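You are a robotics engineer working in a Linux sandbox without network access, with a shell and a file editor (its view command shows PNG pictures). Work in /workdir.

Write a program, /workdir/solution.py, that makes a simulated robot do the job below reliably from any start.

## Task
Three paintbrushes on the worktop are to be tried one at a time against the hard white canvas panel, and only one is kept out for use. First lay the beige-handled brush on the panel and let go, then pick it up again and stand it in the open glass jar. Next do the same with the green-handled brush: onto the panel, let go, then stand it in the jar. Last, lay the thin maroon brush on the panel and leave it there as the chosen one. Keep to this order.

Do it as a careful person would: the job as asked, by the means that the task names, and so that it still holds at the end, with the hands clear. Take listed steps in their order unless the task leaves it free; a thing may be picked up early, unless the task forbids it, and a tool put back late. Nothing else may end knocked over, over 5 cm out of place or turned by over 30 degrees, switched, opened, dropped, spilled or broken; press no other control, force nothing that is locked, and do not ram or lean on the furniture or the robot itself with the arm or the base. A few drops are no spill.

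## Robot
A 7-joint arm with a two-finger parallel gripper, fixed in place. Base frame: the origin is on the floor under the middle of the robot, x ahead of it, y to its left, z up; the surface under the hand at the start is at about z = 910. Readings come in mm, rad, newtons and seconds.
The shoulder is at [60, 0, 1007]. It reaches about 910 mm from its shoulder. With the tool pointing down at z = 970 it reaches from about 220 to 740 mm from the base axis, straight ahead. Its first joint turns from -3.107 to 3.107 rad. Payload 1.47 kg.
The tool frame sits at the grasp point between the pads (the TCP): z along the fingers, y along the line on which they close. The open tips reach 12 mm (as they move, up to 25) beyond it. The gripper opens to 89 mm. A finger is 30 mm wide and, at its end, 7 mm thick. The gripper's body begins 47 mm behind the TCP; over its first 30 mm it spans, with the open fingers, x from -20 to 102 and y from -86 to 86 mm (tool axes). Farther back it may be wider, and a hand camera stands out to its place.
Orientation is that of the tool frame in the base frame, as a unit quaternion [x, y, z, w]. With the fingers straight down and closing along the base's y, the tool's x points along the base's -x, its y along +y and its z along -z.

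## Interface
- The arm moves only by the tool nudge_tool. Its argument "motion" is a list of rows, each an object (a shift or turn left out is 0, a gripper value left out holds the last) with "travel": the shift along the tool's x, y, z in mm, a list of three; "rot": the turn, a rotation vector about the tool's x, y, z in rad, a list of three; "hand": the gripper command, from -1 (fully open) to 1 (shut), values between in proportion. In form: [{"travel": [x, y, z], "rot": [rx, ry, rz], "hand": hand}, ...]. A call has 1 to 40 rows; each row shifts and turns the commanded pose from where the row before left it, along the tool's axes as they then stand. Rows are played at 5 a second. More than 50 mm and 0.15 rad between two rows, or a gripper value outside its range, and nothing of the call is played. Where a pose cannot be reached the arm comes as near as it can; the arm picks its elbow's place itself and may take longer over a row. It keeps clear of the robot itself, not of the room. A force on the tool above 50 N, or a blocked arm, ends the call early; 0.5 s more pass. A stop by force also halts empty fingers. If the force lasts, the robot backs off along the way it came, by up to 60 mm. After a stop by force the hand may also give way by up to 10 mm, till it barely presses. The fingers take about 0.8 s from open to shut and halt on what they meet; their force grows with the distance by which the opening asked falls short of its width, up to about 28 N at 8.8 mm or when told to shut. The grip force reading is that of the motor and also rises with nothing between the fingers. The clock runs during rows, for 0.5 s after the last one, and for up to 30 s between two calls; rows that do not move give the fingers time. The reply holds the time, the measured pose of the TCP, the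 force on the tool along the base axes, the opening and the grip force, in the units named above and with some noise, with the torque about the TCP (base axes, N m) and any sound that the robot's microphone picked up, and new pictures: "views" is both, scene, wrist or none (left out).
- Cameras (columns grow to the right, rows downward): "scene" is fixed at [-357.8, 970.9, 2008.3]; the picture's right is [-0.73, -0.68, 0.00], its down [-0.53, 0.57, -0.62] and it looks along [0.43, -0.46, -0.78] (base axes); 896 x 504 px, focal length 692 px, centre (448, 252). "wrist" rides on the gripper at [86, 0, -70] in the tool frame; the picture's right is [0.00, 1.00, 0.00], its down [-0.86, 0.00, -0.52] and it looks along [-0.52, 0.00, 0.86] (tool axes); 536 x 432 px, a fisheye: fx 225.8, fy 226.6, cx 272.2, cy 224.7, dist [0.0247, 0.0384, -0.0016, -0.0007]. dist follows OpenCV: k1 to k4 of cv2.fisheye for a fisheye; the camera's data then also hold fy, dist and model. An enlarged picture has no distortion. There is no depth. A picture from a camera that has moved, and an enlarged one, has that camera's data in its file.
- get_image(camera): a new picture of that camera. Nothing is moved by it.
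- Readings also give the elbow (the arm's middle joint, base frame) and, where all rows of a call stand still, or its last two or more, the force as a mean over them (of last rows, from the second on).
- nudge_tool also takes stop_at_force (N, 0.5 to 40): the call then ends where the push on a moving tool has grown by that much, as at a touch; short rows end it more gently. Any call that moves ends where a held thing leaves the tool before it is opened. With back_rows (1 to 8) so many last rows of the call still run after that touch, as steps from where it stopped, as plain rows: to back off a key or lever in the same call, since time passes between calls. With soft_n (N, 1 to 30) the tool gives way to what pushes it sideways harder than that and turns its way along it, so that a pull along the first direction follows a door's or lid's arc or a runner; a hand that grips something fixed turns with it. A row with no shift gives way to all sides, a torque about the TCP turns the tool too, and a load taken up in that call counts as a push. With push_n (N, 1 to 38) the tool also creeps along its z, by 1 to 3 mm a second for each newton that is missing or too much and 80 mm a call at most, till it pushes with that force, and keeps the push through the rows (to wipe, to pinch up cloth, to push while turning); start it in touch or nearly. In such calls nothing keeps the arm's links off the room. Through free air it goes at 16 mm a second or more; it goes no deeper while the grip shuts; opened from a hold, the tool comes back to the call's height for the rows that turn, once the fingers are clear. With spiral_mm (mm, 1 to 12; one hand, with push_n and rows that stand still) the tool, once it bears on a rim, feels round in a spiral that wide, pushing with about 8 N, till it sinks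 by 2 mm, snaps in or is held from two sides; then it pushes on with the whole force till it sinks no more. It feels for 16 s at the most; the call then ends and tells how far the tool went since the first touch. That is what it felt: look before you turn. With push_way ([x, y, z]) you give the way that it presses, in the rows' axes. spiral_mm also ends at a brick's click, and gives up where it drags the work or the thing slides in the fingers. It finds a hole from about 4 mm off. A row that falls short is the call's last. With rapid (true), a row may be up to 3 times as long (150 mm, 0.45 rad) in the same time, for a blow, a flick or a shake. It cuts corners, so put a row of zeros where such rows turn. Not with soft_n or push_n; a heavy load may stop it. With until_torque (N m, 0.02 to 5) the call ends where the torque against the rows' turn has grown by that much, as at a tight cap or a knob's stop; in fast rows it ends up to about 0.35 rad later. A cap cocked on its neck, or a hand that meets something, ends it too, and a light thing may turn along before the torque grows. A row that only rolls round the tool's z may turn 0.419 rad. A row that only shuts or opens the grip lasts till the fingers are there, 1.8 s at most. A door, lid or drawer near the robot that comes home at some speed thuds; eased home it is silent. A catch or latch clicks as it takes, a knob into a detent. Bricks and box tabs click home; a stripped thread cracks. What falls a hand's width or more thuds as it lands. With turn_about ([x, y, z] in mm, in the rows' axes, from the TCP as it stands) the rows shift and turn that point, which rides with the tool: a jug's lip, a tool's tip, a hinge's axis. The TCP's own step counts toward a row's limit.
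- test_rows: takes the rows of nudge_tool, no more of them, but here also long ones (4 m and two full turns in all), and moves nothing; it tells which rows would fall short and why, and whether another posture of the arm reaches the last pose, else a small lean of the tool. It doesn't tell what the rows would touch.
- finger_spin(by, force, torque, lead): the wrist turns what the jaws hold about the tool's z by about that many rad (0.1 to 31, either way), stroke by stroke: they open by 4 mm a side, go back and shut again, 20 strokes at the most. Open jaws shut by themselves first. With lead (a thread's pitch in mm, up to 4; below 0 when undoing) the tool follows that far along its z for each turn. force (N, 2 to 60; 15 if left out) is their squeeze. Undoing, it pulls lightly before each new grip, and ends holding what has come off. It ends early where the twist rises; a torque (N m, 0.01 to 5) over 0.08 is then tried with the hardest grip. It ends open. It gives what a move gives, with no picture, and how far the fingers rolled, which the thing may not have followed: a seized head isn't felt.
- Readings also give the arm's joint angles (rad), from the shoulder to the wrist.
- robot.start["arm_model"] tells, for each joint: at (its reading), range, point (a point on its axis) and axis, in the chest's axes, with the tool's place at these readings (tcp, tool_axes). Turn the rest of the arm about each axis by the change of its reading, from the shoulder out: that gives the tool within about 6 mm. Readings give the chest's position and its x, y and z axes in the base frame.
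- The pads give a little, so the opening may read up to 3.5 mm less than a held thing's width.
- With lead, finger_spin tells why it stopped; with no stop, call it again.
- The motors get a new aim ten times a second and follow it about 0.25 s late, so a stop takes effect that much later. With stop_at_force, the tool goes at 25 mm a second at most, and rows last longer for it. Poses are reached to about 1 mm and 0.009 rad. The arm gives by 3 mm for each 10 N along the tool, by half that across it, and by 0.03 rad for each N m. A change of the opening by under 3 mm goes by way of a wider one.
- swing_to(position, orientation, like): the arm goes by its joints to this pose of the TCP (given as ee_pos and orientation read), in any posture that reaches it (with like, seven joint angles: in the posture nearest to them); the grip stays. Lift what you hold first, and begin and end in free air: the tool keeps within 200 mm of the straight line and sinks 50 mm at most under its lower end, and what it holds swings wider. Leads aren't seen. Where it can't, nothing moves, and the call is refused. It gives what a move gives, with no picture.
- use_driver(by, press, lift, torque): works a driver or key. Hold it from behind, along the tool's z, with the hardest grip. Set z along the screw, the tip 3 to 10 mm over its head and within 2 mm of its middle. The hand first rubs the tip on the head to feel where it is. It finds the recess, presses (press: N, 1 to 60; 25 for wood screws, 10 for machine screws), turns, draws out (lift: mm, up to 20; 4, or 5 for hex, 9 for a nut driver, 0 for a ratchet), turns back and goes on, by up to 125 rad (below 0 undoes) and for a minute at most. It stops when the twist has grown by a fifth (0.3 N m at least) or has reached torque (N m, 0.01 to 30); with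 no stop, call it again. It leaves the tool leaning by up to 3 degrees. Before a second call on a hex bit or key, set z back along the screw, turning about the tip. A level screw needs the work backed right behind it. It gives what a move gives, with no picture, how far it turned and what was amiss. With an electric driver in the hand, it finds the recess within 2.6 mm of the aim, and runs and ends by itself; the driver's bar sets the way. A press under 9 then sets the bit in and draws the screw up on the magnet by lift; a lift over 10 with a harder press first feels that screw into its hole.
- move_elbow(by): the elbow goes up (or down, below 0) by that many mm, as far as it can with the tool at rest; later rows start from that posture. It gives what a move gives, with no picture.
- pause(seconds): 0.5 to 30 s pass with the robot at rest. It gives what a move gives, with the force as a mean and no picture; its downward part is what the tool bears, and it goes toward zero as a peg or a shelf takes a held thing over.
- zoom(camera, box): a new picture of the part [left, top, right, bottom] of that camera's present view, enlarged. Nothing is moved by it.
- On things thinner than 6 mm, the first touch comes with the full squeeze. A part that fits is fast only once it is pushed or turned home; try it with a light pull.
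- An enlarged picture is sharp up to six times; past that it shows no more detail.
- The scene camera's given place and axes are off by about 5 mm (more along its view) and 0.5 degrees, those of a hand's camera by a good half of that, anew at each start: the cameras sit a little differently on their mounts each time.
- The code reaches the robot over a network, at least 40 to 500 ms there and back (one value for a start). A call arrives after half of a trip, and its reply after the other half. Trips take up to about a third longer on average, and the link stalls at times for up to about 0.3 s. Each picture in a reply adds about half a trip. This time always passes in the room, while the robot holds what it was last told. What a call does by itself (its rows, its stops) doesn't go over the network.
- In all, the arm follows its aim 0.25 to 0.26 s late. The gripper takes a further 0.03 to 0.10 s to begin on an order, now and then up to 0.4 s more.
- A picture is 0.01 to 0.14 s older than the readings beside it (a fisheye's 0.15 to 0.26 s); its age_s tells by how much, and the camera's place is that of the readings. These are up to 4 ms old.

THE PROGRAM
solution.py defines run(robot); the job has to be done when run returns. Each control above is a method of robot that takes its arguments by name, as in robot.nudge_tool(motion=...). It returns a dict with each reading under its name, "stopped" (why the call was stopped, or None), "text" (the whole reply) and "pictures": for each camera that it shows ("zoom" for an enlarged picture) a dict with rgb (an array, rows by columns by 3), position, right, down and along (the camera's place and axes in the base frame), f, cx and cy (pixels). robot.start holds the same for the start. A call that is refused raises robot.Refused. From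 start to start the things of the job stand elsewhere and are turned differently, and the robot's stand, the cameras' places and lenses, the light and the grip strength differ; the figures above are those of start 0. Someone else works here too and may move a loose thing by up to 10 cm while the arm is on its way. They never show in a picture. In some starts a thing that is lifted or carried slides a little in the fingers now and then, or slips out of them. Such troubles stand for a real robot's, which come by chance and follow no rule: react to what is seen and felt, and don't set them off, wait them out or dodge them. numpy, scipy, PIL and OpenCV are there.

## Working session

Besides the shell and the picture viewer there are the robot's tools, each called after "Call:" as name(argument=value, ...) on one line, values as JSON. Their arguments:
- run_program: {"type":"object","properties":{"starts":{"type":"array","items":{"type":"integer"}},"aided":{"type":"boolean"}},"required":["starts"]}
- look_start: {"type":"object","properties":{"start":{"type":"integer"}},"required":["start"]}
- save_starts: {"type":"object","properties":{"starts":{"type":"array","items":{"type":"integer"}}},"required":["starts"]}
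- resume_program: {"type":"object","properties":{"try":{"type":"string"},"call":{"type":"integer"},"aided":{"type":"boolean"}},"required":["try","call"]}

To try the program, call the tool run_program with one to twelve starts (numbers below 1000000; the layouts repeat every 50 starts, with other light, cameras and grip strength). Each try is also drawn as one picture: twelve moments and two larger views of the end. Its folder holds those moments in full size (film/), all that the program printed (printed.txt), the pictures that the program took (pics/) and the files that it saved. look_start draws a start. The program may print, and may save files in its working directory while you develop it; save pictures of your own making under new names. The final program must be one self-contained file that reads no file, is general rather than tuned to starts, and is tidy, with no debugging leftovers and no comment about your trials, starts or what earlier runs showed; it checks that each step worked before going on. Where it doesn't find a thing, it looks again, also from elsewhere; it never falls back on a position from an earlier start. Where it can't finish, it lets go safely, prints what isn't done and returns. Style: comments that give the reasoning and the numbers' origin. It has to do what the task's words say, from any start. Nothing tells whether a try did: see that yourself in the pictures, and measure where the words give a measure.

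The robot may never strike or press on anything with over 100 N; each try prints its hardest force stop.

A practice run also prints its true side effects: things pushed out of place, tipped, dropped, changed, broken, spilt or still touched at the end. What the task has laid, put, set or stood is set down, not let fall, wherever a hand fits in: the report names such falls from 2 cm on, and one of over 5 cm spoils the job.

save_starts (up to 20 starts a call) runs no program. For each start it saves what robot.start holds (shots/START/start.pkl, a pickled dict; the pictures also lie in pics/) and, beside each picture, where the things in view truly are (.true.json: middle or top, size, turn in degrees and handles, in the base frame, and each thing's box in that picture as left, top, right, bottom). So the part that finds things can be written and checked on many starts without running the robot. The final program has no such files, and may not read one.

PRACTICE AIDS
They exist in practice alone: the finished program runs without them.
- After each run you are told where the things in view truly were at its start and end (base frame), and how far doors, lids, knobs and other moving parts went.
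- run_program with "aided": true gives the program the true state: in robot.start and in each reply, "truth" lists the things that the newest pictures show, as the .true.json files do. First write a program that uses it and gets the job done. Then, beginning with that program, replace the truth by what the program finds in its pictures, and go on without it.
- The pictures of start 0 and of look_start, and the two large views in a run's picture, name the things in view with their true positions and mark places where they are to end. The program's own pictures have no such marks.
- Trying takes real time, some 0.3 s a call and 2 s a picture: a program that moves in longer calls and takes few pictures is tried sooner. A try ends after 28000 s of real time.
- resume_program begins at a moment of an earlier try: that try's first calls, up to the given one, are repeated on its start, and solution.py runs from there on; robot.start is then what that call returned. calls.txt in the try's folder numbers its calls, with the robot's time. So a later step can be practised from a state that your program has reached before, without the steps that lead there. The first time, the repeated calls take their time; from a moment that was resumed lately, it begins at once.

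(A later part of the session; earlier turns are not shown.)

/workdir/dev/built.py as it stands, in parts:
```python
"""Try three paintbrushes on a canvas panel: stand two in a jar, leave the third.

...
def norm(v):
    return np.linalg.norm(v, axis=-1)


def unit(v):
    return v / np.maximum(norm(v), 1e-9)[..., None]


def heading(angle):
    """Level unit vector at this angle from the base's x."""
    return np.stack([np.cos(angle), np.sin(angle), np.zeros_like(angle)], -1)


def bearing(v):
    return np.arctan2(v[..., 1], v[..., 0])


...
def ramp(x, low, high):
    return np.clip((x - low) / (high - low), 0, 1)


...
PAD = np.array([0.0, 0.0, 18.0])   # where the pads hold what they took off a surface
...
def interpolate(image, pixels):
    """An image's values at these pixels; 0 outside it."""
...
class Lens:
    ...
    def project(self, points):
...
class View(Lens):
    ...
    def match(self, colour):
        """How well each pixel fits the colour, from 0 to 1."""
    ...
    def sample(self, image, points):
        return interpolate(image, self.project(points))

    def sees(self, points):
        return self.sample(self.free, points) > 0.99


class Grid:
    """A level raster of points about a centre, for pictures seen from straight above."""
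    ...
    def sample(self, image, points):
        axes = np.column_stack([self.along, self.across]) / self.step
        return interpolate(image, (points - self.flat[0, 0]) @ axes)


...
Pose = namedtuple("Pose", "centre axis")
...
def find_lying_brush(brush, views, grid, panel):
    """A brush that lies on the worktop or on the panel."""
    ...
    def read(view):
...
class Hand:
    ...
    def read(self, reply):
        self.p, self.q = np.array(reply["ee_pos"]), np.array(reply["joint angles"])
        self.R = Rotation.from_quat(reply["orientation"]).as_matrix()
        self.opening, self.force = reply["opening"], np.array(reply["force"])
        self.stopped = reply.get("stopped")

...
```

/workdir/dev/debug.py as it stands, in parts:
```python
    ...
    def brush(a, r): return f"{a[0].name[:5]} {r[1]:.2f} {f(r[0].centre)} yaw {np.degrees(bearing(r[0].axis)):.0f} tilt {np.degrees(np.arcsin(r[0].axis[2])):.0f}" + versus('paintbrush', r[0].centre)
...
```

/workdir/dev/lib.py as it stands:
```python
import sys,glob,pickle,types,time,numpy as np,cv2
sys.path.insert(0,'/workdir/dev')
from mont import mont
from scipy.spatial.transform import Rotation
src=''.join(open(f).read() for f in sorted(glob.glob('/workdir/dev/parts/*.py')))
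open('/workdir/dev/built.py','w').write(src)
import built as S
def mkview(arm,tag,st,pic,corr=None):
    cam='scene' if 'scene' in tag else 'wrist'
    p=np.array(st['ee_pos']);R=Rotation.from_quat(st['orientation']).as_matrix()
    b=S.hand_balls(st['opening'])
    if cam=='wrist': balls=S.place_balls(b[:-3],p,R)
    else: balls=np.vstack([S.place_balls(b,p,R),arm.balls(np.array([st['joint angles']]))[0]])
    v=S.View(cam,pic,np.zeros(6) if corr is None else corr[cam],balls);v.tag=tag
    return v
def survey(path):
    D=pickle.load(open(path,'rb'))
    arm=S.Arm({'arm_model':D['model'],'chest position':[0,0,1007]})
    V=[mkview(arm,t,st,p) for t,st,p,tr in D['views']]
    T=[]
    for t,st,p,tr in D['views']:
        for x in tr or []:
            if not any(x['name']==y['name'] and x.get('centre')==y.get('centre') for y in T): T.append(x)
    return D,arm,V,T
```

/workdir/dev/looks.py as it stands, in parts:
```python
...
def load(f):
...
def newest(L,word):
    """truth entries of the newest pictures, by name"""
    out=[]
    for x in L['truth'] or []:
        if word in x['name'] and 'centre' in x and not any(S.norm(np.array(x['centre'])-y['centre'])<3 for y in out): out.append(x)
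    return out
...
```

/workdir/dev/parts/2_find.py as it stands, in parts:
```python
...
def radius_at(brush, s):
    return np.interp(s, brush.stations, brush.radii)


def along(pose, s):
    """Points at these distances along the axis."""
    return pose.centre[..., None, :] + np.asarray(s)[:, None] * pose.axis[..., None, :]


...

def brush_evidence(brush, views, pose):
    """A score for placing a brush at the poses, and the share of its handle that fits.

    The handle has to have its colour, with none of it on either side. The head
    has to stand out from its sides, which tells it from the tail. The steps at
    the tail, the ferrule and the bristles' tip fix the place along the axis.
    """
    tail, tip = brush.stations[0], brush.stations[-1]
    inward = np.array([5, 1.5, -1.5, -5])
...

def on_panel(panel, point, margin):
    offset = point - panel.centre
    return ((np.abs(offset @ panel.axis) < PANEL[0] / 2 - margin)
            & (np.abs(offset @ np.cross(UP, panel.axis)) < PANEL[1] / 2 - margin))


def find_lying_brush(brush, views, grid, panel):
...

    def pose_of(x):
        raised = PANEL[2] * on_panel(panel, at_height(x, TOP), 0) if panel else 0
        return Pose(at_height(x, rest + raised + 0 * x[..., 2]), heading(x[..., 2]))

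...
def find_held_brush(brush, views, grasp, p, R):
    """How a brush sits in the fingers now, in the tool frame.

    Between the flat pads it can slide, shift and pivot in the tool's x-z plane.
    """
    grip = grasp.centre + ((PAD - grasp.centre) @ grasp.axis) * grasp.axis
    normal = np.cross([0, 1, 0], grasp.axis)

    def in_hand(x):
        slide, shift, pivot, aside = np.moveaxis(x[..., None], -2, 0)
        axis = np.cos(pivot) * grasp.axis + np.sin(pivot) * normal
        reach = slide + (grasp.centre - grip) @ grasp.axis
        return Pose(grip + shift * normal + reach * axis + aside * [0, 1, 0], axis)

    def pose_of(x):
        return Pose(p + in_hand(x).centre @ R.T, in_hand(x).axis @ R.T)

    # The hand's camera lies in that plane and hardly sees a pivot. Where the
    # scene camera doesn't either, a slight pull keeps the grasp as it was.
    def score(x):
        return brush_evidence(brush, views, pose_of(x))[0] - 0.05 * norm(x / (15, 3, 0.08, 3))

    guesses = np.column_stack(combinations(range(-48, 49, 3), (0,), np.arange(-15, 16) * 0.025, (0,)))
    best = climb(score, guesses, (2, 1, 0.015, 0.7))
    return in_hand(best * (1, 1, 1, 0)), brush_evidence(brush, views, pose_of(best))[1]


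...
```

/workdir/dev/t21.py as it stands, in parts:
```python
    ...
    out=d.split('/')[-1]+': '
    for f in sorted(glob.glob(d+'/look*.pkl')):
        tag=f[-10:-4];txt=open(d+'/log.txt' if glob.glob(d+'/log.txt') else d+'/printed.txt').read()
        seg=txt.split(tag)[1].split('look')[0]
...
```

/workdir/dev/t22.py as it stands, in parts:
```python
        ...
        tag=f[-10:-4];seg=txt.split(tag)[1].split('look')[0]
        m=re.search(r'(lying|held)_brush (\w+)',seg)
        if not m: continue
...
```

View /workdir/start0/pics/000_scene.png

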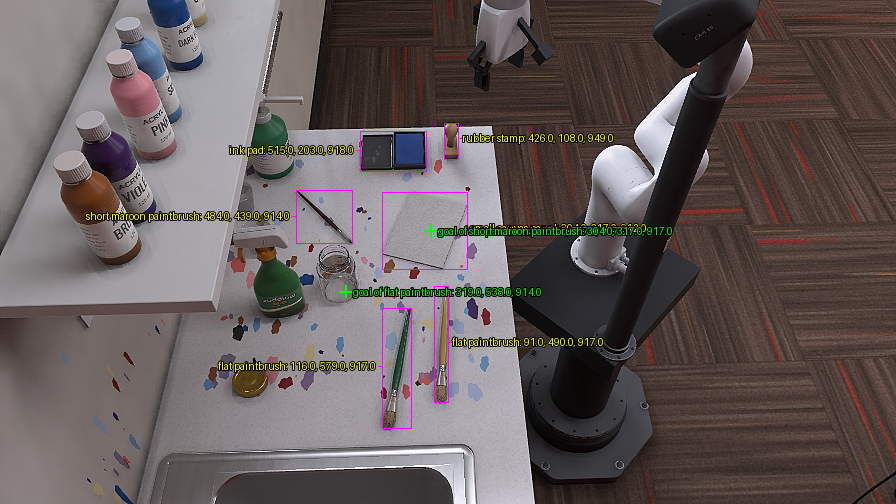

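```bash
cd /workdir/runs; ls 007_start0 | head -40; cat 007_start0/printed.txt | cut -c1-170 | head -150
```

```text
calls.txt
film
film.png
look00.pkl
look01.pkl
look02.pkl
look03.pkl
look04.pkl
look05.pkl
look06.pkl
look07.pkl
look08.pkl
look09.pkl
look10.pkl
look11.pkl
look12.pkl
look13.pkl
look14.pkl
look15.pkl
look16.pkl
look17.pkl
look18.pkl
look19.pkl
look20.pkl
look21.pkl
look22.pkl
look23.pkl
look24.pkl
look25.pkl
look26.pkl
look27.pkl
look28.pkl
pics
printed.txt
solution.py
   2.6 TAKE_STOCK
   3.4   nudge [298.4 117.4 1199.9] F [-0.9 0.0 -1.5] open 88.7 0.0 
   7.7   swing [552 42 1195] [0.8 -0.3 -0.6 1.8 -0.1 1.2 -0.2] dq 0.07 
  11.1   swing [535 227 1195] [0.9 -0.1 -0.4 1.7 -0.0 1.2 -0.1]  
  14.0   swing [333 231 1195] [0.7 -0.7 0.0 2.1 0.0 1.3 -0.0]  
  17.0   swing [346 447 1195] [1.0 -0.1 0.1 1.6 -0.1 1.2 0.2] dq 0.05 
  20.4   swing [131 436 1194] [1.2 -0.4 0.2 1.9 -0.1 1.2 0.4]  
  23.6   swing [114 624 1195] [1.2 0.3 0.4 1.2 -0.3 1.3 0.4]  
  24.6   look00
  24.6   panel 0.32 [304 315 914] yaw -153 err [-0 -2 2] yaw -154 tilt 0
  24.6   jar 0.45 [317 539 910] err [-2 1 0] yaw 53 tilt 0
  24.6   lying_brush beige 0.71 [90 489 917] yaw 130 tilt 0 err [-1 -1 -0] yaw 130 tilt 0
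  24.6   standing_brush beige 0.06 [330 524 1029] yaw 19 tilt 73 err [-154 85 115] yaw 174 tilt 1
  24.6   lying_brush green 0.71 [114 578 917] yaw 126 tilt 0 err [-2 -1 -0] yaw 126 tilt 0
  24.6   standing_brush green 0.05 [321 525 1033] yaw 103 tilt 81 err [-163 86 119] yaw 174 tilt 1
  24.6   lying_brush maroo 0.66 [480 438 914] yaw 174 tilt 0 err [-4 -1 0] yaw 174 tilt 1
  24.6   standing_brush maroo 0.04 [325 527 1008] yaw -10 tilt 70 err [-159 88 94] yaw 174 tilt 1
  24.6 PICK beige brush False
  54.7   nudge [112.4 622.3 1194.6] F [-0.3 -0.8 -0.9] open 31.5 0.0 
  58.1   swing [77 504 1026] [1.2 0.1 0.3 1.8 -0.0 1.3 -0.7] dq 0.08 
  59.2   look01
  59.2   lying_brush beige 0.54 [80 500 917] yaw 130 tilt 0 err [-11 10 -0] yaw 130 tilt 0
  62.4   look02
  62.4   lying_brush beige 0.57 [94 485 917] yaw 130 tilt 0 err [3 -5 -0] yaw 130 tilt 0
  70.6   nudge [79.4 500.6 934.8] F [0.7 -0.3 0.4] open 31.5 0.1 stopped in row 12: the force on the tool changed by as much as was asked; the commanded pose now lies on 
  74.7   nudge [80.2 499.9 935.8] F [0.5 0.5 0.4] open 14.0 28.0 
  78.5   look03
  78.5   held_brush beige 0.50 station 20 (slid 1) pivot -0.7 yaw 130 tilt -1 err [3 -3 1] yaw 130 tilt 2
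  78.5 LAY
  81.0   swing [303 319 1030] [0.9 -0.3 0.1 2.1 0.0 1.3 -0.5] dq 0.06 
  82.1   look04
  82.1   held_brush beige 0.52 station 18 (slid 1) pivot -0.4 yaw 82 tilt -0 err [-0 -5 -1] yaw 82 tilt 6
  82.1   panel 0.21 [303 314 914] yaw -153 err [-1 -3 2] yaw -154 tilt 0
  87.1   look05
  87.1   held_brush beige 0.54 station 18 (slid 1) pivot 0.6 yaw 82 tilt 1 err [-0 -4 -0] yaw 82 tilt 7
  87.1   panel 0.20 [304 314 914] yaw -153 err [0 -3 2] yaw -154 tilt 0
  95.8   nudge [305.0 314.8 939.5] F [0.1 -1.4 1.0] open 13.6 28.2 stopped in row 12: the force on the tool changed by as much as was asked; the commanded pose now lies o
  97.9   nudge [305.1 314.9 939.5] F [0.8 -0.6 0.7] open 32.3 0.2 
 101.7   look06
 101.7   panel 0.18 [304 315 914] yaw -153 err [-0 -2 2] yaw -154 tilt 0
 101.7   lying_brush beige 0.71 [301 297 921] yaw 82 tilt 0 err [-2 -5 -0] yaw 82 tilt 9
 101.7 PICK beige brush True
 104.3   nudge [306.1 316.3 1029.8] F [-0.1 0.4 0.1] open 32.3 0.0 
 110.5   swing [306 333 1034] [1.7 0.4 -0.8 1.5 -0.1 1.9 2.6]  
 111.5   look07
 111.5   lying_brush beige 0.68 [303 303 921] yaw 82 tilt 0 err [0 1 -0] yaw 82 tilt 9
 114.7   look08
 114.7   lying_brush beige 0.66 [303 302 921] yaw 82 tilt 0 err [-0 -0 -0] yaw 82 tilt 9
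 122.9   nudge [308.1 337.7 942.9] F [0.1 -0.8 0.5] open 32.3 0.1 stopped in row 15: the force on the tool changed by as much as was asked; the commanded pose now lies on
 127.1   nudge [307.8 337.9 943.6] F [-0.5 0.1 -0.1] open 13.0 28.0 
 130.9   look09
 130.9   held_brush beige 0.66 station 45 (slid -18) pivot -1.3 yaw 82 tilt 1 err [-2 -18 -3] yaw 82 tilt 11
 130.9 STAND
 133.1   swing [278 445 1173] [1.5 0.2 -0.7 1.3 0.5 1.8 2.4]  
 134.4   swing [312 557 1234] [1.5 0.2 -0.6 1.3 0.8 1.3 2.0] dq 0.06 
 135.5   look10
 135.5   held_brush beige 0.56 station 25 (slid 19) pivot 3.2 yaw 109 tilt 76 err [1 -0 0] yaw 109 tilt 78
 135.5   jar 0.48 [318 539 910] err [-1 1 0] yaw 53 tilt 0
 153.2   nudge [321.8 529.9 1072.2] F [-0.4 0.1 0.4] open 13.0 28.2 stopped in row 12: the force on the tool changed by as much as was asked; the commanded pose now lies 
 155.5   nudge [321.0 530.5 1072.0] F [0.4 0.4 -0.6] open 32.1 0.1 
 159.1   look11
 159.1   jar 0.25 [319 537 910] err [-0 -1 0] yaw 53 tilt 0
 159.1   standing_brush beige 0.49 [313 557 1022] yaw 109 tilt 65 err [1 -2 -1] yaw 110 tilt 64
 159.1   standing_brush beige 0.49 [313 557 1022] yaw 112 tilt 65 err [1 -2 -1] yaw 110 tilt 64
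 159.1 PICK green brush False
 161.1   nudge [338.3 482.8 1119.4] F [-0.6 0.4 -0.4] open 32.1 0.1 
 164.3   swing [235 539 1139] [1.5 0.0 -0.4 1.7 0.6 1.1 2.0]  
 165.9   swing [103 594 1025] [1.6 0.4 -0.1 1.3 0.0 1.4 2.4]  
 166.9   look12
 166.9   lying_brush green 0.66 [115 578 917] yaw 127 tilt 0 err [-1 -1 -0] yaw 126 tilt 0
 171.0   look13
 171.0   lying_brush green 0.57 [109 586 917] yaw 126 tilt 0 err [-7 7 -0] yaw 126 tilt 0
 179.2   nudge [97.1 602.3 935.1] F [-0.4 0.8 1.0] open 32.1 0.1 stopped in row 13: the force on the tool changed by as much as was asked; the commanded pose now lies on 
 183.5   nudge [96.5 601.6 935.9] F [-0.7 0.8 0.0] open 13.6 28.1 
 187.7   look14
 187.7   held_brush green 0.65 station 35 (slid -16) pivot -6.7 yaw 126 tilt 7 err [3 -3 -10] yaw 126 tilt 1
 187.7 LAY
 190.1   swing [285 324 1035] [1.1 -0.3 -0.0 2.1 -0.1 1.3 1.5]  
 191.2   look15
 191.2   held_brush green 0.66 station 36 (slid -1) pivot 0.4 yaw 152 tilt -0 err [7 -2 -10] yaw 152 tilt 7
 191.2   panel 0.23 [304 315 914] yaw -153 err [0 -2 2] yaw -154 tilt 0
 195.2   look16
 195.2   held_brush green 0.66 station 36 (slid -0) pivot -0.7 yaw 152 tilt 0 err [7 -3 -11] yaw 152 tilt 7
 195.2   panel 0.18 [304 314 914] yaw -153 err [0 -3 2] yaw -154 tilt 0
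 205.3   nudge [283.6 323.0 940.7] F [0.0 0.0 0.8] open 13.6 27.5 stopped in row 18: the force on the tool changed by as much as was asked; the commanded pose now lies on
 207.8   nudge [283.6 323.1 940.6] F [-0.3 0.5 0.3] open 32.1 0.0 
 211.6   look17
 211.6   panel 0.19 [305 316 914] yaw -153 err [-0 -2 2] yaw -154 tilt 0
 211.6   lying_brush green 0.69 [312 308 921] yaw 152 tilt 0 err [-0 0 -0] yaw 153 tilt 7
 211.6 PICK green brush True
 214.3   nudge [283.5 324.2 1031.1] F [-0.4 -0.3 0.7] open 32.1 0.1 
 215.4 REFUSED swing_to it found no way there; nothing moved
 217.5   swing [270 330 1034] [0.3 -0.4 0.9 2.2 -0.3 1.3 1.7]  
 218.6   look18
 218.6   lying_brush green 0.66 [313 308 921] yaw 152 tilt 0 err [1 0 -0] yaw 153 tilt 7
 221.8   look19
 221.8   lying_brush green 0.68 [312 308 921] yaw 152 tilt 0 err [0 0 -0] yaw 153 tilt 7
 229.6   nudge [270.4 330.5 942.9] F [-0.3 -0.1 -0.2] open 32.1 0.1 stopped in row 12: the force on the tool changed by as much as was asked; the commanded pose now lies 
 233.8   nudge [270.4 330.7 943.8] F [0.7 -0.2 0.2] open 12.1 28.2 
 237.6   look20
 237.6   held_brush green 0.67 station 34 (slid 3) pivot 1.5 yaw 152 tilt -1 err [-2 1 -1] yaw 152 tilt 8
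 237.6 STAND
 239.8   swing [296 444 1156] [0.1 -0.1 0.9 1.7 0.1 1.3 2.1]  
 241.3   swing [304 549 1223] [0.1 0.1 0.9 1.5 0.6 1.1 2.1] dq 0.12 
 242.4   look21
 242.4   held_brush green 0.61 station 34 (slid 0) pivot 1.7 yaw 109 tilt 78 err [-1 1 2] yaw 109 tilt 81
 242.4   jar 0.37 [317 539 910] err [-2 1 0] yaw 53 tilt 0
 242.4   standing_brush beige 0.60 [313 557 1023] yaw 109 tilt 65 err [1 -2 -0] yaw 110 tilt 64
 259.6   nudge [310.7 526.6 1083.1] F [-0.2 -0.1 1.4] open 12.1 28.2 stopped in row 8: the force on the tool changed by as much as was asked; the commanded pose now lies 
 261.9   nudge [310.7 526.7 1083.1] F [0.9 -0.8 -0.4] open 32.1 0.0 
 265.6   look22
 265.6   jar 0.16 [317 536 910] err [-2 -2 0] yaw 53 tilt 0
 265.6   standing_brush beige 0.39 [314 557 1022] yaw 111 tilt 64 err [1 -2 -1] yaw 109 tilt 65
 265.6   standing_brush green 0.38 [303 550 1025] yaw 115 tilt 68 err [1 -2 -0] yaw 113 tilt 68
 265.6   standing_brush green 0.38 [303 550 1025] yaw 115 tilt 67 err [1 -2 -0] yaw 113 tilt 68
 265.6 PICK maroon brush False
 267.4   nudge [327.2 476.8 1129.6] F [-0.1 0.7 0.3] open 32.1 0.0 
 270.6   swing [443 442 1026] [0.8 0.4 0.1 1.4 -0.0 1.4 1.0]  
 271.8   look23
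 271.8   lying_brush maroo 0.55 [481 440 914] yaw 174 tilt 0 err [-3 1 0] yaw 174 tilt 1
 275.0   look24
 275.0   lying_brush maroo 0.45 [474 440 914] yaw 174 tilt 0 err [-10 1 0] yaw 174 tilt 1
 282.9   nudge [435.5 443.7 934.9] F [0.8 -0.2 1.0] open 32.0 0.0 stopped in row 12: the force on the tool changed by as much as was asked; the commanded pose now lies on
 287.0   nudge [435.3 443.8 935.9] F [-0.5 -0.9 0.3] open 8.4 28.5 
 291.1   look25
 291.1   held_brush maroo 0.72 station 41 (slid -2) pivot -6.3 yaw 174 tilt 6 err [-9 1 -6] yaw 174 tilt 1
 291.1 LAY
 293.5   swing [267 336 1031] [1.0 -0.3 0.1 2.2 -0.1 1.3 1.6]  
 294.6   look26
 294.6   held_brush maroo 0.83 station 54 (slid -13) pivot -4.3 yaw 153 tilt 4 err [4 -2 -14] yaw 152 tilt 5
 294.6   panel 0.25 [305 316 914] yaw -153 err [0 -2 2] yaw -154 tilt 0
 298.9   look27
 298.9   held_brush maroo 0.81 station 54 (slid 1) pivot -1.9 yaw 153 tilt 2 err [5 -2 -16] yaw 152 tilt 10
 298.9   panel 0.20 [305 317 914] yaw -153 err [0 -1 2] yaw -154 tilt 0
 308.4   nudge [252.7 343.9 941.5] F [-0.1 -0.2 1.2] open 8.4 27.4 stopped in row 16: the force on the tool changed by as much as was asked; the commanded pose now lies o
 310.7   nudge [252.7 343.9 941.5] F [-0.8 0.1 0.2] open 32.1 0.1 
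 314.6   look28
 314.6   panel 0.21 [303 314 914] yaw -153 err [-0 -3 2] yaw -153 tilt 0
 314.6   lying_brush maroo 0.63 [298 318 918] yaw 153 tilt 0 err [-1 -0 0] yaw 153 tilt 9
 319.0   swing [283 283 1196] [0.9 -0.7 0.0 2.1 -0.0 1.3 0.1]  
```

```bash
cd /workdir/dev; python looks.py 007_start0/look09 007_start0/look14 007_start0/look26 007_start0/look10; python t22.py '/workdir/runs/00[78]*'
```

```text
007_start0
   L b0.87(-4,2) b0.71(-6,2) b0.92(-3,1) b0.87(-1,-0) b0.89(-1,-0) g0.89(0,1) g0.78(4,2) g0.91(1,1) g0.86(0,-0) g0.86(1,-0) m0.73(3,0) m0.60(4,1) m0.91(2,0) 
   H | b0.53(-3,3,p1) b0.63(-6,-1,p-1) b0.68(-5,-1,p-1) | b0.75(-3,2,p0) b0.68(2,-1,p2) | g0.86(-38,7,p-11) g0.77(5,-0,p2) g0.80(-1,-4,p1) | g0.79(1,3,p1) g0.71(0,-1,p1) | m0.78(-16,8,p-10) m0.91(-16,9,p-10) m0.87(-16,5,p-6) 
008_start1
   L b0.78(1,-0) b0.64(-2,-1) b0.88(-1,1) b0.90(-0,1) b0.82(0,1) g0.91(1,0) g0.87(1,0) 
   H | b0.31(1,2,p2) b0.47(-3,-1,p-1) b0.53(-1,-0,p1) | b0.69(-0,1,p1) b0.76(-1,-2,p0) | g0.68(-1,-2,p-1) g0.75(1,-1,p1) g0.77(-2,-0,p-1) g0.76(1,-2,p1) g0.75(1,0,p1) g0.76(1,-2,p1) g0.81(-1,-0,p-1) 
008_start10
   L b0.82(-2,-2) b0.70(-3,-0) 
   H | b0.73(-51,-7,p11) b0.52(-50,-8,p8) b0.47(1,-1,p1) 
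008_start2
   L b0.86(-3,-0) b0.75(-4,0) b0.89(-3,0) b0.86(-3,0) b0.76(-4,0) b0.82(-3,-2) b0.84(1,-0) b0.90(0,-1) 
   H | b0.48(-1,2,p3) b0.60(-3,-1,p-1) b0.66(-2,-0,p0) | b0.76(-0,0,p-0) b0.64(1,-1,p1) 
008_start4
   L b0.80(21,1) b0.80(21,1) b0.80(-0,2) b0.81(20,2) b0.76(-1,2) b0.92(-2,-0) b0.94(-2,-1) b0.86(-4,-1) g0.78(-43,-1) g0.62(-67,3) g0.91(-1,-1) 
   H | b0.60(2,2,p-1) b0.62(-1,3,p-0) b0.64(-0,2,p-0) | b0.72(-1,-1,p0) b0.75(-1,-1,p-1) | g0.64(-1,-1,p1) g0.74(0,-1,p1) g0.74(-0,-1,p1) 
008_start6
   L b0.90(-2,-1) b0.88(-2,-1) 
   H | b0.71(-2,0,p-0) b0.73(-3,-0,p-1) b0.69(-3,-1,p-0) b0.73(-2,0,p-0) b0.64(-3,-2,p-1) 
008_start7
   L b0.93(-1,1) b0.86(-0,1) b0.91(0,2) b0.94(0,1) b0.93(-0,1) 
   H | b0.66(-2,3,p1) b0.64(-2,3,p1) b0.61(-1,3,p1) | b0.82(-0,1,p0) b0.92(-34,8,p-7) 
```

View /workdir/dev/m.png

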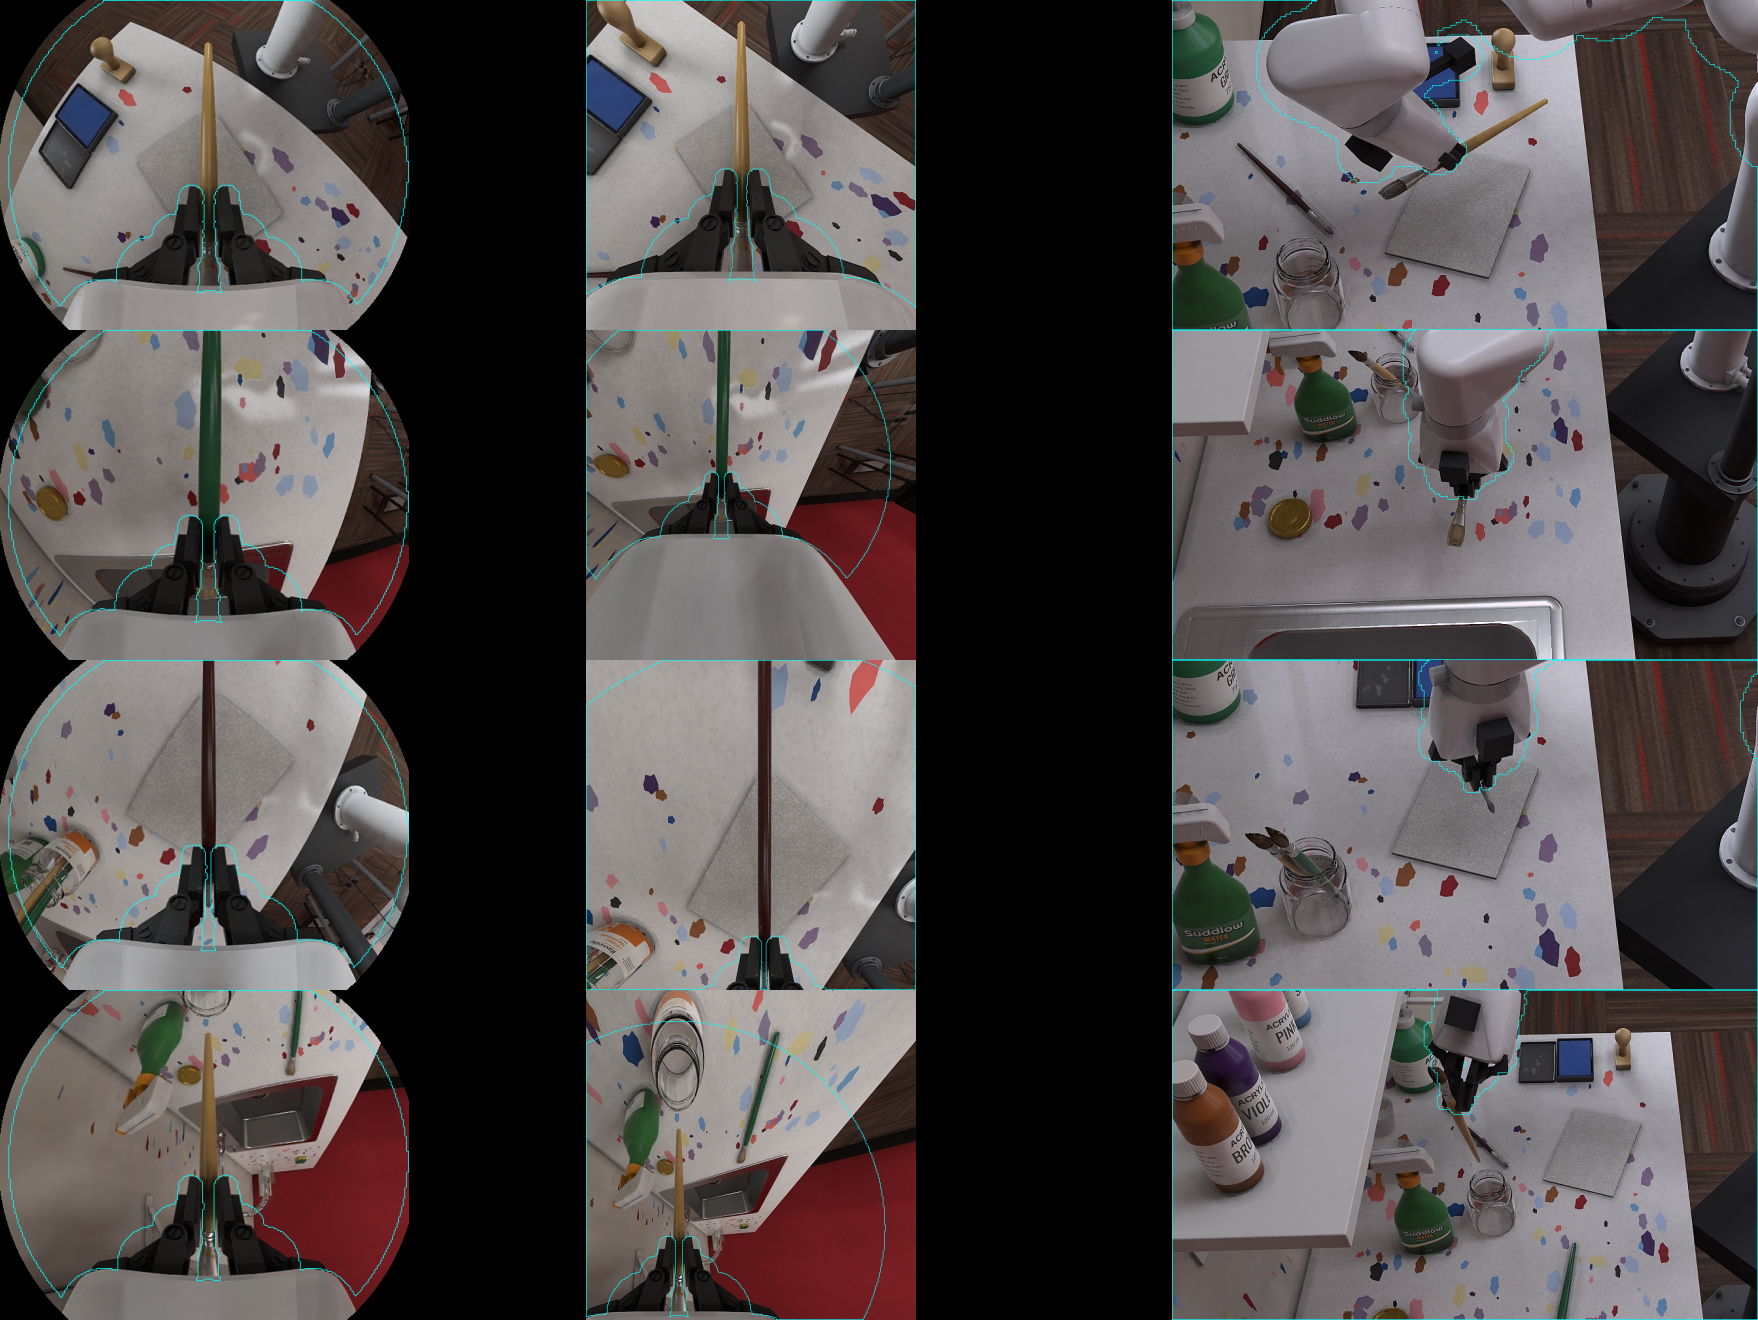

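```bash
cd /workdir/dev; cat > t23.py <<'E'
from looks import *
import re
B={b.name[:5]:b for b in (S.BEIGE_BRUSH,S.GREEN_BRUSH,S.MAROON_BRUSH)}
rows=[]
for d in sorted(glob.glob(sys.argv[1])):
    txt=open(d+'/log.txt' if glob.glob(d+'/log.txt') else d+'/printed.txt').read();first=True
    for f in sorted(glob.glob(d+'/look*.pkl'))[1:]:
        tag=f[-10:-4];seg=txt.split(tag)[1].split('look')[0]
        m=re.search(r'(lying|held)_brush (\w+)',seg)
        if not m: continue
        if m.group(1)=='lying': first=True;continue
        if not first: continue
        first=False
        L=load(f);b=B[m.group(2)];g=S.Pose(*L['grasp'])
        T=[x for x in newest(L,'paintbrush') if ('maroon' in x['name'])==(b is S.MAROON_BRUSH)]
        c=L['p']+L['R']@g.centre;x=min(T[:2],key=lambda x:S.norm(c-x['centre']))
        ct=(np.array(x['centre'])-L['p'])@L['R'];ct[1]=0
        st=(S.PAD-ct)@g.axis
        s=np.arange(-150,150,.25);w=np.arange(-9,9,.25)
        P=ct+(st+s)[None,:,None]*g.axis+w[:,None,None]*np.array([0,1,0]);P=L['p']+P@L['R'].T
        v=L['V'][0]
        im=v.sample(v.data['rgb'],P)[...,::-1].astype(np.uint8).copy();mm=v.sample(v.match(b.colour),P)
        im[-10:]=(mm[30:42].mean(0)*255)[None,:,None]
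        for k,col in ((0,(255,255,0)),(b.ferrule-st,(0,0,255)),(b.stations[0]-st,(0,0,255)),(b.stations[-1]-st,(0,0,255))):
            cv2.line(im,(int((k+150)*4),0),(int((k+150)*4),14),col,2)
        for k in range(-40,41,10): cv2.line(im,(int((k+150)*4),0),(int((k+150)*4),5),(255,255,0),1)
        cv2.putText(im,'%s %s s%.0f t%.0f'%(d[-8:],tag[4:],st,np.degrees(np.arcsin(-g.axis[2]))),(2,20),0,.5,(0,255,255),1)
        rows.append(im)
cv2.imwrite('m.png',np.vstack(rows))
E
python t23.py '/workdir/runs/00[78]*'
```

```text
(no output)
```

View /workdir/dev/m.png

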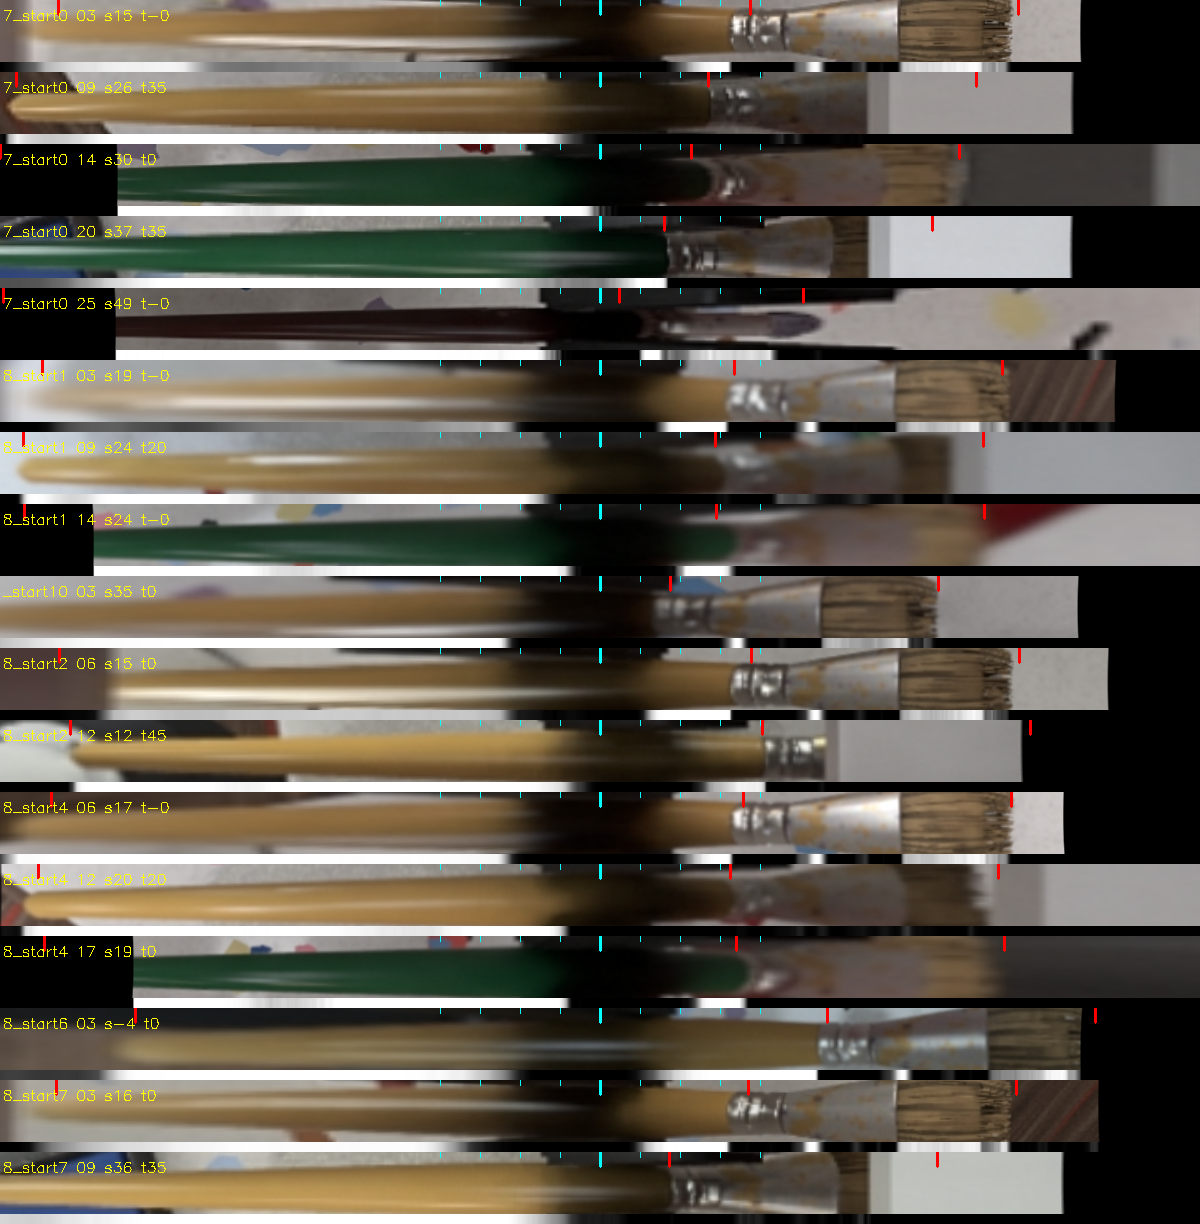

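```bash
cd /workdir/dev; python - <<'E'
import re
f='parts/2_find.py';s=open(f).read()
a=s.index('def brush_evidence');b=s.index('def on_panel')
s=s[:a]+'''def brush_evidence(brush, views, pose, pads=None):
    """A score for placing a brush at the poses, and the share of its handle that fits.

    The handle has to have its colour, with none of it on either side. The head
    has to stand out from its sides, which tells it from the tail. The steps at
    the tail, the ferrule and the bristles' tip fix the place along the axis.
    """
    tail, tip = brush.stations[0], brush.stations[-1]
    inward = np.array([5, 1.5, -1.5, -5])
    parts = [np.linspace(tail + 4, brush.ferrule - 4, 24), tail + inward, brush.ferrule - inward,
             np.linspace(brush.ferrule + 12, tip - 8, 6), tip - 1 - inward]
    s, cuts = np.concatenate(parts), np.cumsum([len(part) for part in parts])
    radius, axis = radius_at(brush, s)[:, None], along(pose, s)
    # Three points across the brush and one on each side of it. The ferrule's edge
    # is a ring, so there they are raised onto the surface that faces the camera.
    offsets = np.hstack([radius * [-0.6, 0, 0.6], (radius + 2.5) * [-1, 1]])
    lifts = radius * [0.8, 1, 0.8, 0, 0] * (np.abs(s - brush.ferrule) < 6)[:, None]
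    direction = pose.axis[..., None, :]
    score = shown = visible = 0
    for view in views:
        side = unit(np.cross(direction, axis - view.position))
        points = (axis[..., None, :] + offsets[..., None] * side[..., None, :]
                  + lifts[..., None] * np.cross(direction, side)[..., None, :])
        pixels = view.project(points)
        colour = interpolate(view.match(brush.colour), pixels)
        shade = interpolate(view.shade, pixels)
        handle = colour[..., :3].mean(-1) - colour[..., 3:].max(-1)
        if pads is not None:
            # Within 24 mm of the pads the handle is nearly black; only the ferrule stays grey.
            grey = ramp(shade.mean(-1), -1.6, -1.2) * ramp(np.ptp(shade, axis=-1), 0.6, 0.35)
            handle = np.where(norm(axis - pads) < 24, 1 - grey[..., :3].mean(-1), handle)
        contrast = norm(shade[..., :3, None, :] - shade[..., None, 3:, :]).min(-1).mean(-1)
        fit = np.where(np.arange(len(s)) < cuts[2], handle, ramp(contrast, 0.15, 0.6))
        fits, seen = np.split(fit, cuts[:-1], -1), np.split(view.sees(axis), cuts[:-1], -1)
        # Means rather than sums, or a pose would gain by sliding into view.
        for k, weight in ((0, 1.0), (3, 0.25)):
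            score = score + weight * (fits[k] * seen[k]).sum(-1) / (seen[k].sum(-1) + 1)
        for k, weight in ((1, 0.35), (2, 0.35), (4, 0.2)):
            step = fits[k] @ [0.5, 0.5, -0.5, -0.5]
            score = score + weight * (step - 0.25) * seen[k].all(-1)
        shown, visible = shown + (fits[0] * seen[0]).sum(-1), visible + seen[0].sum(-1)
    return score, shown / (visible + 4)


'''+s[b:]
s=s.replace('''        return brush_evidence(brush, views, pose_of(x))[0] - 0.05 * norm(x / (15, 3, 0.08, 3))
''','''        return evidence(x)[0] - 0.05 * norm(x / (15, 3, 0.08, 3))
''').replace('''    def pose_of(x):
        return Pose(p + in_hand(x).centre @ R.T, in_hand(x).axis @ R.T)
''','''    def evidence(x):
        held = in_hand(x)
        return brush_evidence(brush, views, Pose(p + held.centre @ R.T, held.axis @ R.T), p + R @ PAD)
''').replace("return in_hand(best * (1, 1, 1, 0)), brush_evidence(brush, views, pose_of(best))[1]","return in_hand(best * (1, 1, 1, 0)), evidence(best)[1]")
open(f,'w').write(s)
E
time python t22.py '/workdir/runs/00[78]*'
```

```text
007_start0
   L b0.87(-2,2) b0.73(-2,2) b0.92(-3,1) b0.87(-1,-0) b0.88(-1,-0) g0.90(-1,1) g0.81(-1,2) g0.91(0,0) g0.89(0,1) g0.86(1,-0) m0.74(2,0) m0.61(3,0) m0.93(1,1) 
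   H | b0.73(-2,0,p-1) b0.82(-2,-0,p0) b0.82(-3,-2,p0) | b0.86(-4,1,p-0) b0.81(-1,-1,p1) | g0.90(-0,1,p-0) g0.90(-1,2,p-1) g0.90(-0,4,p-2) | g0.76(0,3,p1) g0.75(0,1,p2) | m0.82(6,-2,p-0) m0.91(9,4,p-7) m0.90(2,3,p-3) 
008_start1
   L b0.78(1,-1) b0.67(2,-0) b0.88(0,1) b0.90(-1,1) b0.82(-1,1) g0.91(1,0) g0.86(-1,0) 
   H | b0.49(2,1,p1) b0.68(1,-1,p0) b0.71(-1,-2,p-1) | b0.81(-4,1,p-1) b0.80(-1,0,p1) | g0.86(-1,5,p-3) g0.87(-2,1,p-0) g0.87(-2,0,p-0) g0.85(-1,0,p1) g0.86(-2,1,p0) g0.87(-2,0,p-0) g0.91(-2,3,p-0) 
008_start10
   L b0.83(-1,-2) b0.71(0,-0) 
   H | b0.72(-1,-1,p2) b0.56(0,0,p-1) b0.58(-1,-1,p-1) 
008_start2
   L b0.87(-2,0) b0.76(-2,0) b0.89(-1,-0) b0.86(-2,-0) b0.75(-2,0) b0.82(-2,-2) b0.84(0,-1) b0.90(-0,-1) 
   H | b0.66(-1,-0,p2) b0.44(-14,-1,p-6) b0.79(-2,0,p-0) | b0.89(-0,0,p-0) b0.80(-0,-1,p1) 
008_start4
   L b0.91(1,1) b0.80(22,1) b0.80(0,1) b0.92(1,2) b0.76(0,2) b0.92(-1,-0) b0.94(-2,-1) b0.86(-2,-1) g0.78(-43,-1) g0.62(-67,3) g0.90(-2,-1) 
   H | b0.81(2,2,p-1) b0.81(0,1,p-2) b0.81(1,2,p-1) | b0.89(-7,-0,p-2) b0.89(-3,0,p1) | g0.82(-1,-0,p4) g0.87(-3,1,p0) g0.86(-2,0,p0) 
008_start6
   L b0.91(-1,-0) b0.88(-1,-1) 
   H | b0.82(-1,-0,p-1) b0.92(-1,-2,p-1) b0.78(-1,-1,p-1) b0.85(-1,1,p-0) b0.89(-1,-1,p-1) 
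008_start7
   L b0.93(-1,1) b0.86(-1,1) b0.92(-2,1) b0.94(-1,1) b0.93(-0,1) 
   H | b0.80(-1,1,p-0) b0.80(-2,1,p-0) b0.75(-1,0,p-0) | b0.89(-0,1,p0) b0.92(-1,-1,p1) 
real	0m44.832s
user	0m44.706s
sys	0m0.616s
```

```bash
cd /workdir/dev; cut -c1-150 ../runs/008_start4/log.txt 2>/dev/null | grep -v swing | head -70 || true; ls ../runs/008_start4 | head -40
```

```text
   2.7 TAKE_STOCK
   3.5   nudge [388.1 90.5 1233.1] F [-0.4 -0.5 0.3] open 88.9 0.0 
  24.4   look00
  24.4   panel 0.36 [381 38 914] yaw -250 err [-1 -2 2] yaw -70 tilt 0
  24.4   jar 0.40 [556 143 910] err [2 0 0] yaw -56 tilt 0
  24.4   lying_brush beige 0.66 [323 339 917] yaw 82 tilt 0 err [0 0 -0] yaw 83 tilt 0
  24.4   standing_brush beige 0.05 [574 128 1030] yaw -100 tilt 75 err [-34 98 116] yaw 15 tilt 1
  24.4   lying_brush green 0.64 [440 369 917] yaw 90 tilt 0 err [0 1 -0] yaw 90 tilt 0
  24.4   standing_brush green 0.04 [553 165 1022] yaw 106 tilt 65 err [-55 135 108] yaw 15 tilt 1
  24.4   lying_brush maroo 0.57 [610 31 914] yaw 16 tilt 0 err [2 1 0] yaw 15 tilt 1
  24.4   standing_brush maroo 0.06 [541 145 1005] yaw 144 tilt 65 err [-67 115 91] yaw 15 tilt 1
  24.4 PICK beige brush False
  56.9   nudge [404.1 -359.9 1195.1] F [0.2 -1.1 0.7] open 31.5 0.2 
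  62.9   look01
  62.9   lying_brush beige 0.40 [322 341 917] yaw -97 tilt 0 err [-1 2 -0] yaw 83 tilt 0
  68.5   look02
  68.5   lying_brush beige 0.42 [322 340 917] yaw -96 tilt 0 err [-1 1 -0] yaw 83 tilt 0
  71.6   look03
  71.6   lying_brush beige 0.63 [321 337 917] yaw 82 tilt 0 err [-2 -2 -0] yaw 83 tilt 0
  76.8   look04
  76.8   lying_brush beige 0.68 [322 343 917] yaw 82 tilt 0 err [-1 4 -0] yaw 83 tilt 0
  80.0   look05
  80.0   lying_brush beige 0.60 [322 336 917] yaw 82 tilt 0 err [-1 -3 -0] yaw 83 tilt 0
  88.0   nudge [325.2 356.4 935.0] F [-0.6 0.5 0.1] open 31.5 0.1 stopped in row 13: TOUCH
  92.0   nudge [324.2 356.5 935.8] F [-0.2 1.0 -0.6] open 14.1 22.6 
  95.8   look06
  95.8   held_brush beige 0.60 station 68 (slid -48) pivot 4.4 yaw 82 tilt 4 err [-6 -51 -4] yaw 82 tilt 2
  95.8 LAY
  99.4   look07
  99.4   held_brush beige 0.52 station 67 (slid 1) pivot -1.1 yaw 55 tilt -1 err [-28 -41 4] yaw 56 tilt 5
  99.4   panel 0.22 [382 39 914] yaw -250 err [-0 -1 2] yaw -70 tilt 0
 104.1   look08
 104.1   held_brush beige 0.50 station 57 (slid 10) pivot 0.5 yaw 55 tilt 0 err [-22 -32 3] yaw 56 tilt 4
 104.1   panel 0.20 [380 38 914] yaw -250 err [-2 -2 2] yaw -70 tilt 0
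 111.6   nudge [403.9 72.7 940.0] F [-0.5 -0.1 0.7] open 14.1 22.7 stopped in row 7: TOUCH
 113.6   nudge [404.0 72.8 940.0] F [0.2 -0.2 0.0] open 32.4 0.1 
 117.5   look09
 117.5   panel 0.14 [380 40 914] yaw -250 err [-2 -0 2] yaw -70 tilt 0
 117.5   lying_brush beige 0.73 [393 56 921] yaw 55 tilt 0 err [-1 -2 -0] yaw 56 tilt 9
 117.5 PICK beige brush True
 120.2   nudge [403.3 73.1 1029.8] F [0.1 -0.2 0.2] open 32.4 0.1 
 127.1   look10
 127.1   lying_brush beige 0.72 [393 56 921] yaw 56 tilt 0 err [-1 -2 -0] yaw 56 tilt 9
 130.3   look11
 130.3   lying_brush beige 0.66 [391 55 921] yaw 56 tilt 0 err [-3 -3 -0] yaw 56 tilt 9
 138.2   nudge [409.1 80.7 942.2] F [-1.0 -0.2 1.0] open 32.4 0.0 stopped in row 14: TOUCH
 142.3   nudge [408.1 79.6 943.4] F [-0.1 -0.3 -0.4] open 13.6 22.6 
 146.2   look12
 146.2   held_brush beige 0.63 station 24 (slid -1) pivot -0.0 yaw 56 tilt 0 err [-3 -3 -1] yaw 56 tilt 10
 146.2 STAND
 150.5   look13
 150.5   held_brush beige 0.65 station 22 (slid 2) pivot 1.1 yaw 76 tilt 79 err [-0 0 -3] yaw 74 tilt 80
 150.5   jar 0.32 [552 142 910] err [-2 -0 0] yaw -56 tilt 0
 168.3   nudge [550.1 132.0 1061.7] F [0.3 -0.2 -0.4] open 13.6 23.2 stopped in row 14: TOUCH
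 170.4   nudge [549.6 132.1 1061.7] F [0.6 0.3 0.1] open 31.7 0.1 
 173.9   look14
 173.9   jar 0.16 [554 138 910] err [0 -6 0] yaw -56 tilt 0
 173.9   standing_brush beige 0.53 [557 164 1023] yaw 76 tilt 65 err [-0 -1 0] yaw 76 tilt 65
 173.9   standing_brush beige 0.53 [557 164 1023] yaw 76 tilt 65 err [-0 -1 0] yaw 76 tilt 65
 173.9 PICK green brush False
 176.0   nudge [535.7 73.1 1094.6] F [-0.2 -0.3 0.6] open 31.7 0.0 
 182.3   look15
 182.3   lying_brush green 0.62 [439 372 917] yaw 91 tilt 0 err [-1 4 -0] yaw 90 tilt 0
 185.4   look16
 185.4   lying_brush green 0.57 [440 367 917] yaw 90 tilt 0 err [-0 -1 -0] yaw 90 tilt 0
 193.3   nudge [439.1 387.1 935.0] F [-0.5 -0.5 0.0] open 31.7 0.0 stopped in row 14: TOUCH
 197.5   nudge [438.8 386.9 935.4] F [0.9 -0.1 -0.1] open 14.3 23.1 
 201.4   look17
 201.4   held_brush green 0.52 station 16 (slid 3) pivot 0.2 yaw 90 tilt -0 err [1 2 -1] yaw 90 tilt 2
 201.4 LAY
calls.txt
film
film.png
log.txt
look00.pkl
look01.pkl
look02.pkl
look03.pkl
look04.pkl
look05.pkl
look06.pkl
look07.pkl
look08.pkl
look09.pkl
look10.pkl
look11.pkl
look12.pkl
look13.pkl
look14.pkl
look15.pkl
look16.pkl
look17.pkl
look18.pkl
look19.pkl
look20.pkl
pics
printed.txt
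solution.py
```

```bash
cd /workdir/dev; cat > t24.py <<'E'
from looks import *
B={b.name[:5]:b for b in (S.BEIGE_BRUSH,S.GREEN_BRUSH,S.MAROON_BRUSH)}
for tag,bn in (('02','beige'),('15','green'),('16','green')):
    L=load(f'/workdir/runs/008_start4/look{tag}.pkl');b=B[bn];u=np.cross(S.UP,L['n'])
    c=np.array([323,339,917.]) if bn=='beige' else np.array([440,368,917.]);ax=S.heading(np.radians(83 if bn=='beige' else 90))
    pn=newest(L,'canvas')[0];P=S.Pose(np.array(pn['centre']),S.heading(np.radians(pn['yaw']+90)))
    for k in range(4):
        p,q=S.find_lying_brush(b,L['V'],S.Grid(c+[20,-30,0],u,(230,230),1.5),P)
        print(tag,p.centre.round(),np.degrees(S.bearing(p.axis)).round(),round(q,2),S.brush_evidence(b,L['V'],p)[0].round(2),'true',np.round(S.brush_evidence(b,L['V'],S.Pose(c,ax)),2))
    s=np.arange(-80,81,4.)
    print(S.brush_evidence(b,L['V'],S.Pose(c+s[:,None]*ax,np.tile(ax,(len(s),1))))[0].round(1))
E
python t24.py; python looks.py 008_start4/look02 008_start4/look15 008_start4/look16 008_start2/look07
```

```text
02 [324. 360. 917.] 83.0 0.8 2.73 true [3.66 0.7 ]
02 [324. 360. 917.] 83.0 0.8 2.74 true [3.66 0.7 ]
02 [324. 361. 917.] 83.0 0.8 2.73 true [3.66 0.7 ]
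02 [324. 361. 917.] 83.0 0.8 2.73 true [3.66 0.7 ]
[ 1.1  1.4  1.6  1.6  1.6  1.6  1.8  1.9  1.9  2.   2.1  1.9  1.8  2.
  1.8  1.8  1.8  1.9  2.   2.7  3.7  2.9  2.1  1.4  1.4  1.8  1.6  1.3
  1.4  1.   0.2  0.5  0.5  0.4  0.3  0.5  0.1 -0.1  0.1 -0.   0. ]
15 [440. 325. 917.] 89.0 0.78 2.9 true [3.87 0.88]
15 [440. 325. 917.] 89.0 0.78 2.89 true [3.87 0.88]
15 [440. 325. 917.] 89.0 0.77 2.89 true [3.87 0.88]
15 [440. 325. 917.] 89.0 0.78 2.9 true [3.87 0.88]
[1.5 1.5 1.6 1.7 1.7 1.6 1.5 1.7 2.1 2.3 2.5 2.4 2.4 2.3 2.2 2.3 2.3 2.4
 2.8 3.8 3.9 2.8 2.3 2.  1.9 1.8 1.7 1.6 1.5 1.4 1.3 1.2 1.1 1.1 1.  1.1
 1.  0.9 1.  0.8 0.8]
16 [440. 302. 917.] 92.0 0.63 1.38 true [2.06 0.75]
16 [440. 300. 917.] 92.0 0.63 1.4 true [2.06 0.75]
16 [440. 301. 917.] 92.0 0.63 1.39 true [2.06 0.75]
16 [440. 300. 917.] 92.0 0.62 1.39 true [2.06 0.75]
[0.7 0.9 0.9 1.1 1.1 1.  0.9 1.  0.9 1.  1.2 1.1 1.1 1.  0.9 0.9 1.2 1.2
 1.6 2.  2.1 1.7 1.4 1.1 1.1 1.  0.8 0.7 0.6 0.6 0.5 0.6 0.4 0.4 0.4 0.4
 0.4 0.4 0.4 0.3 0.3]
```

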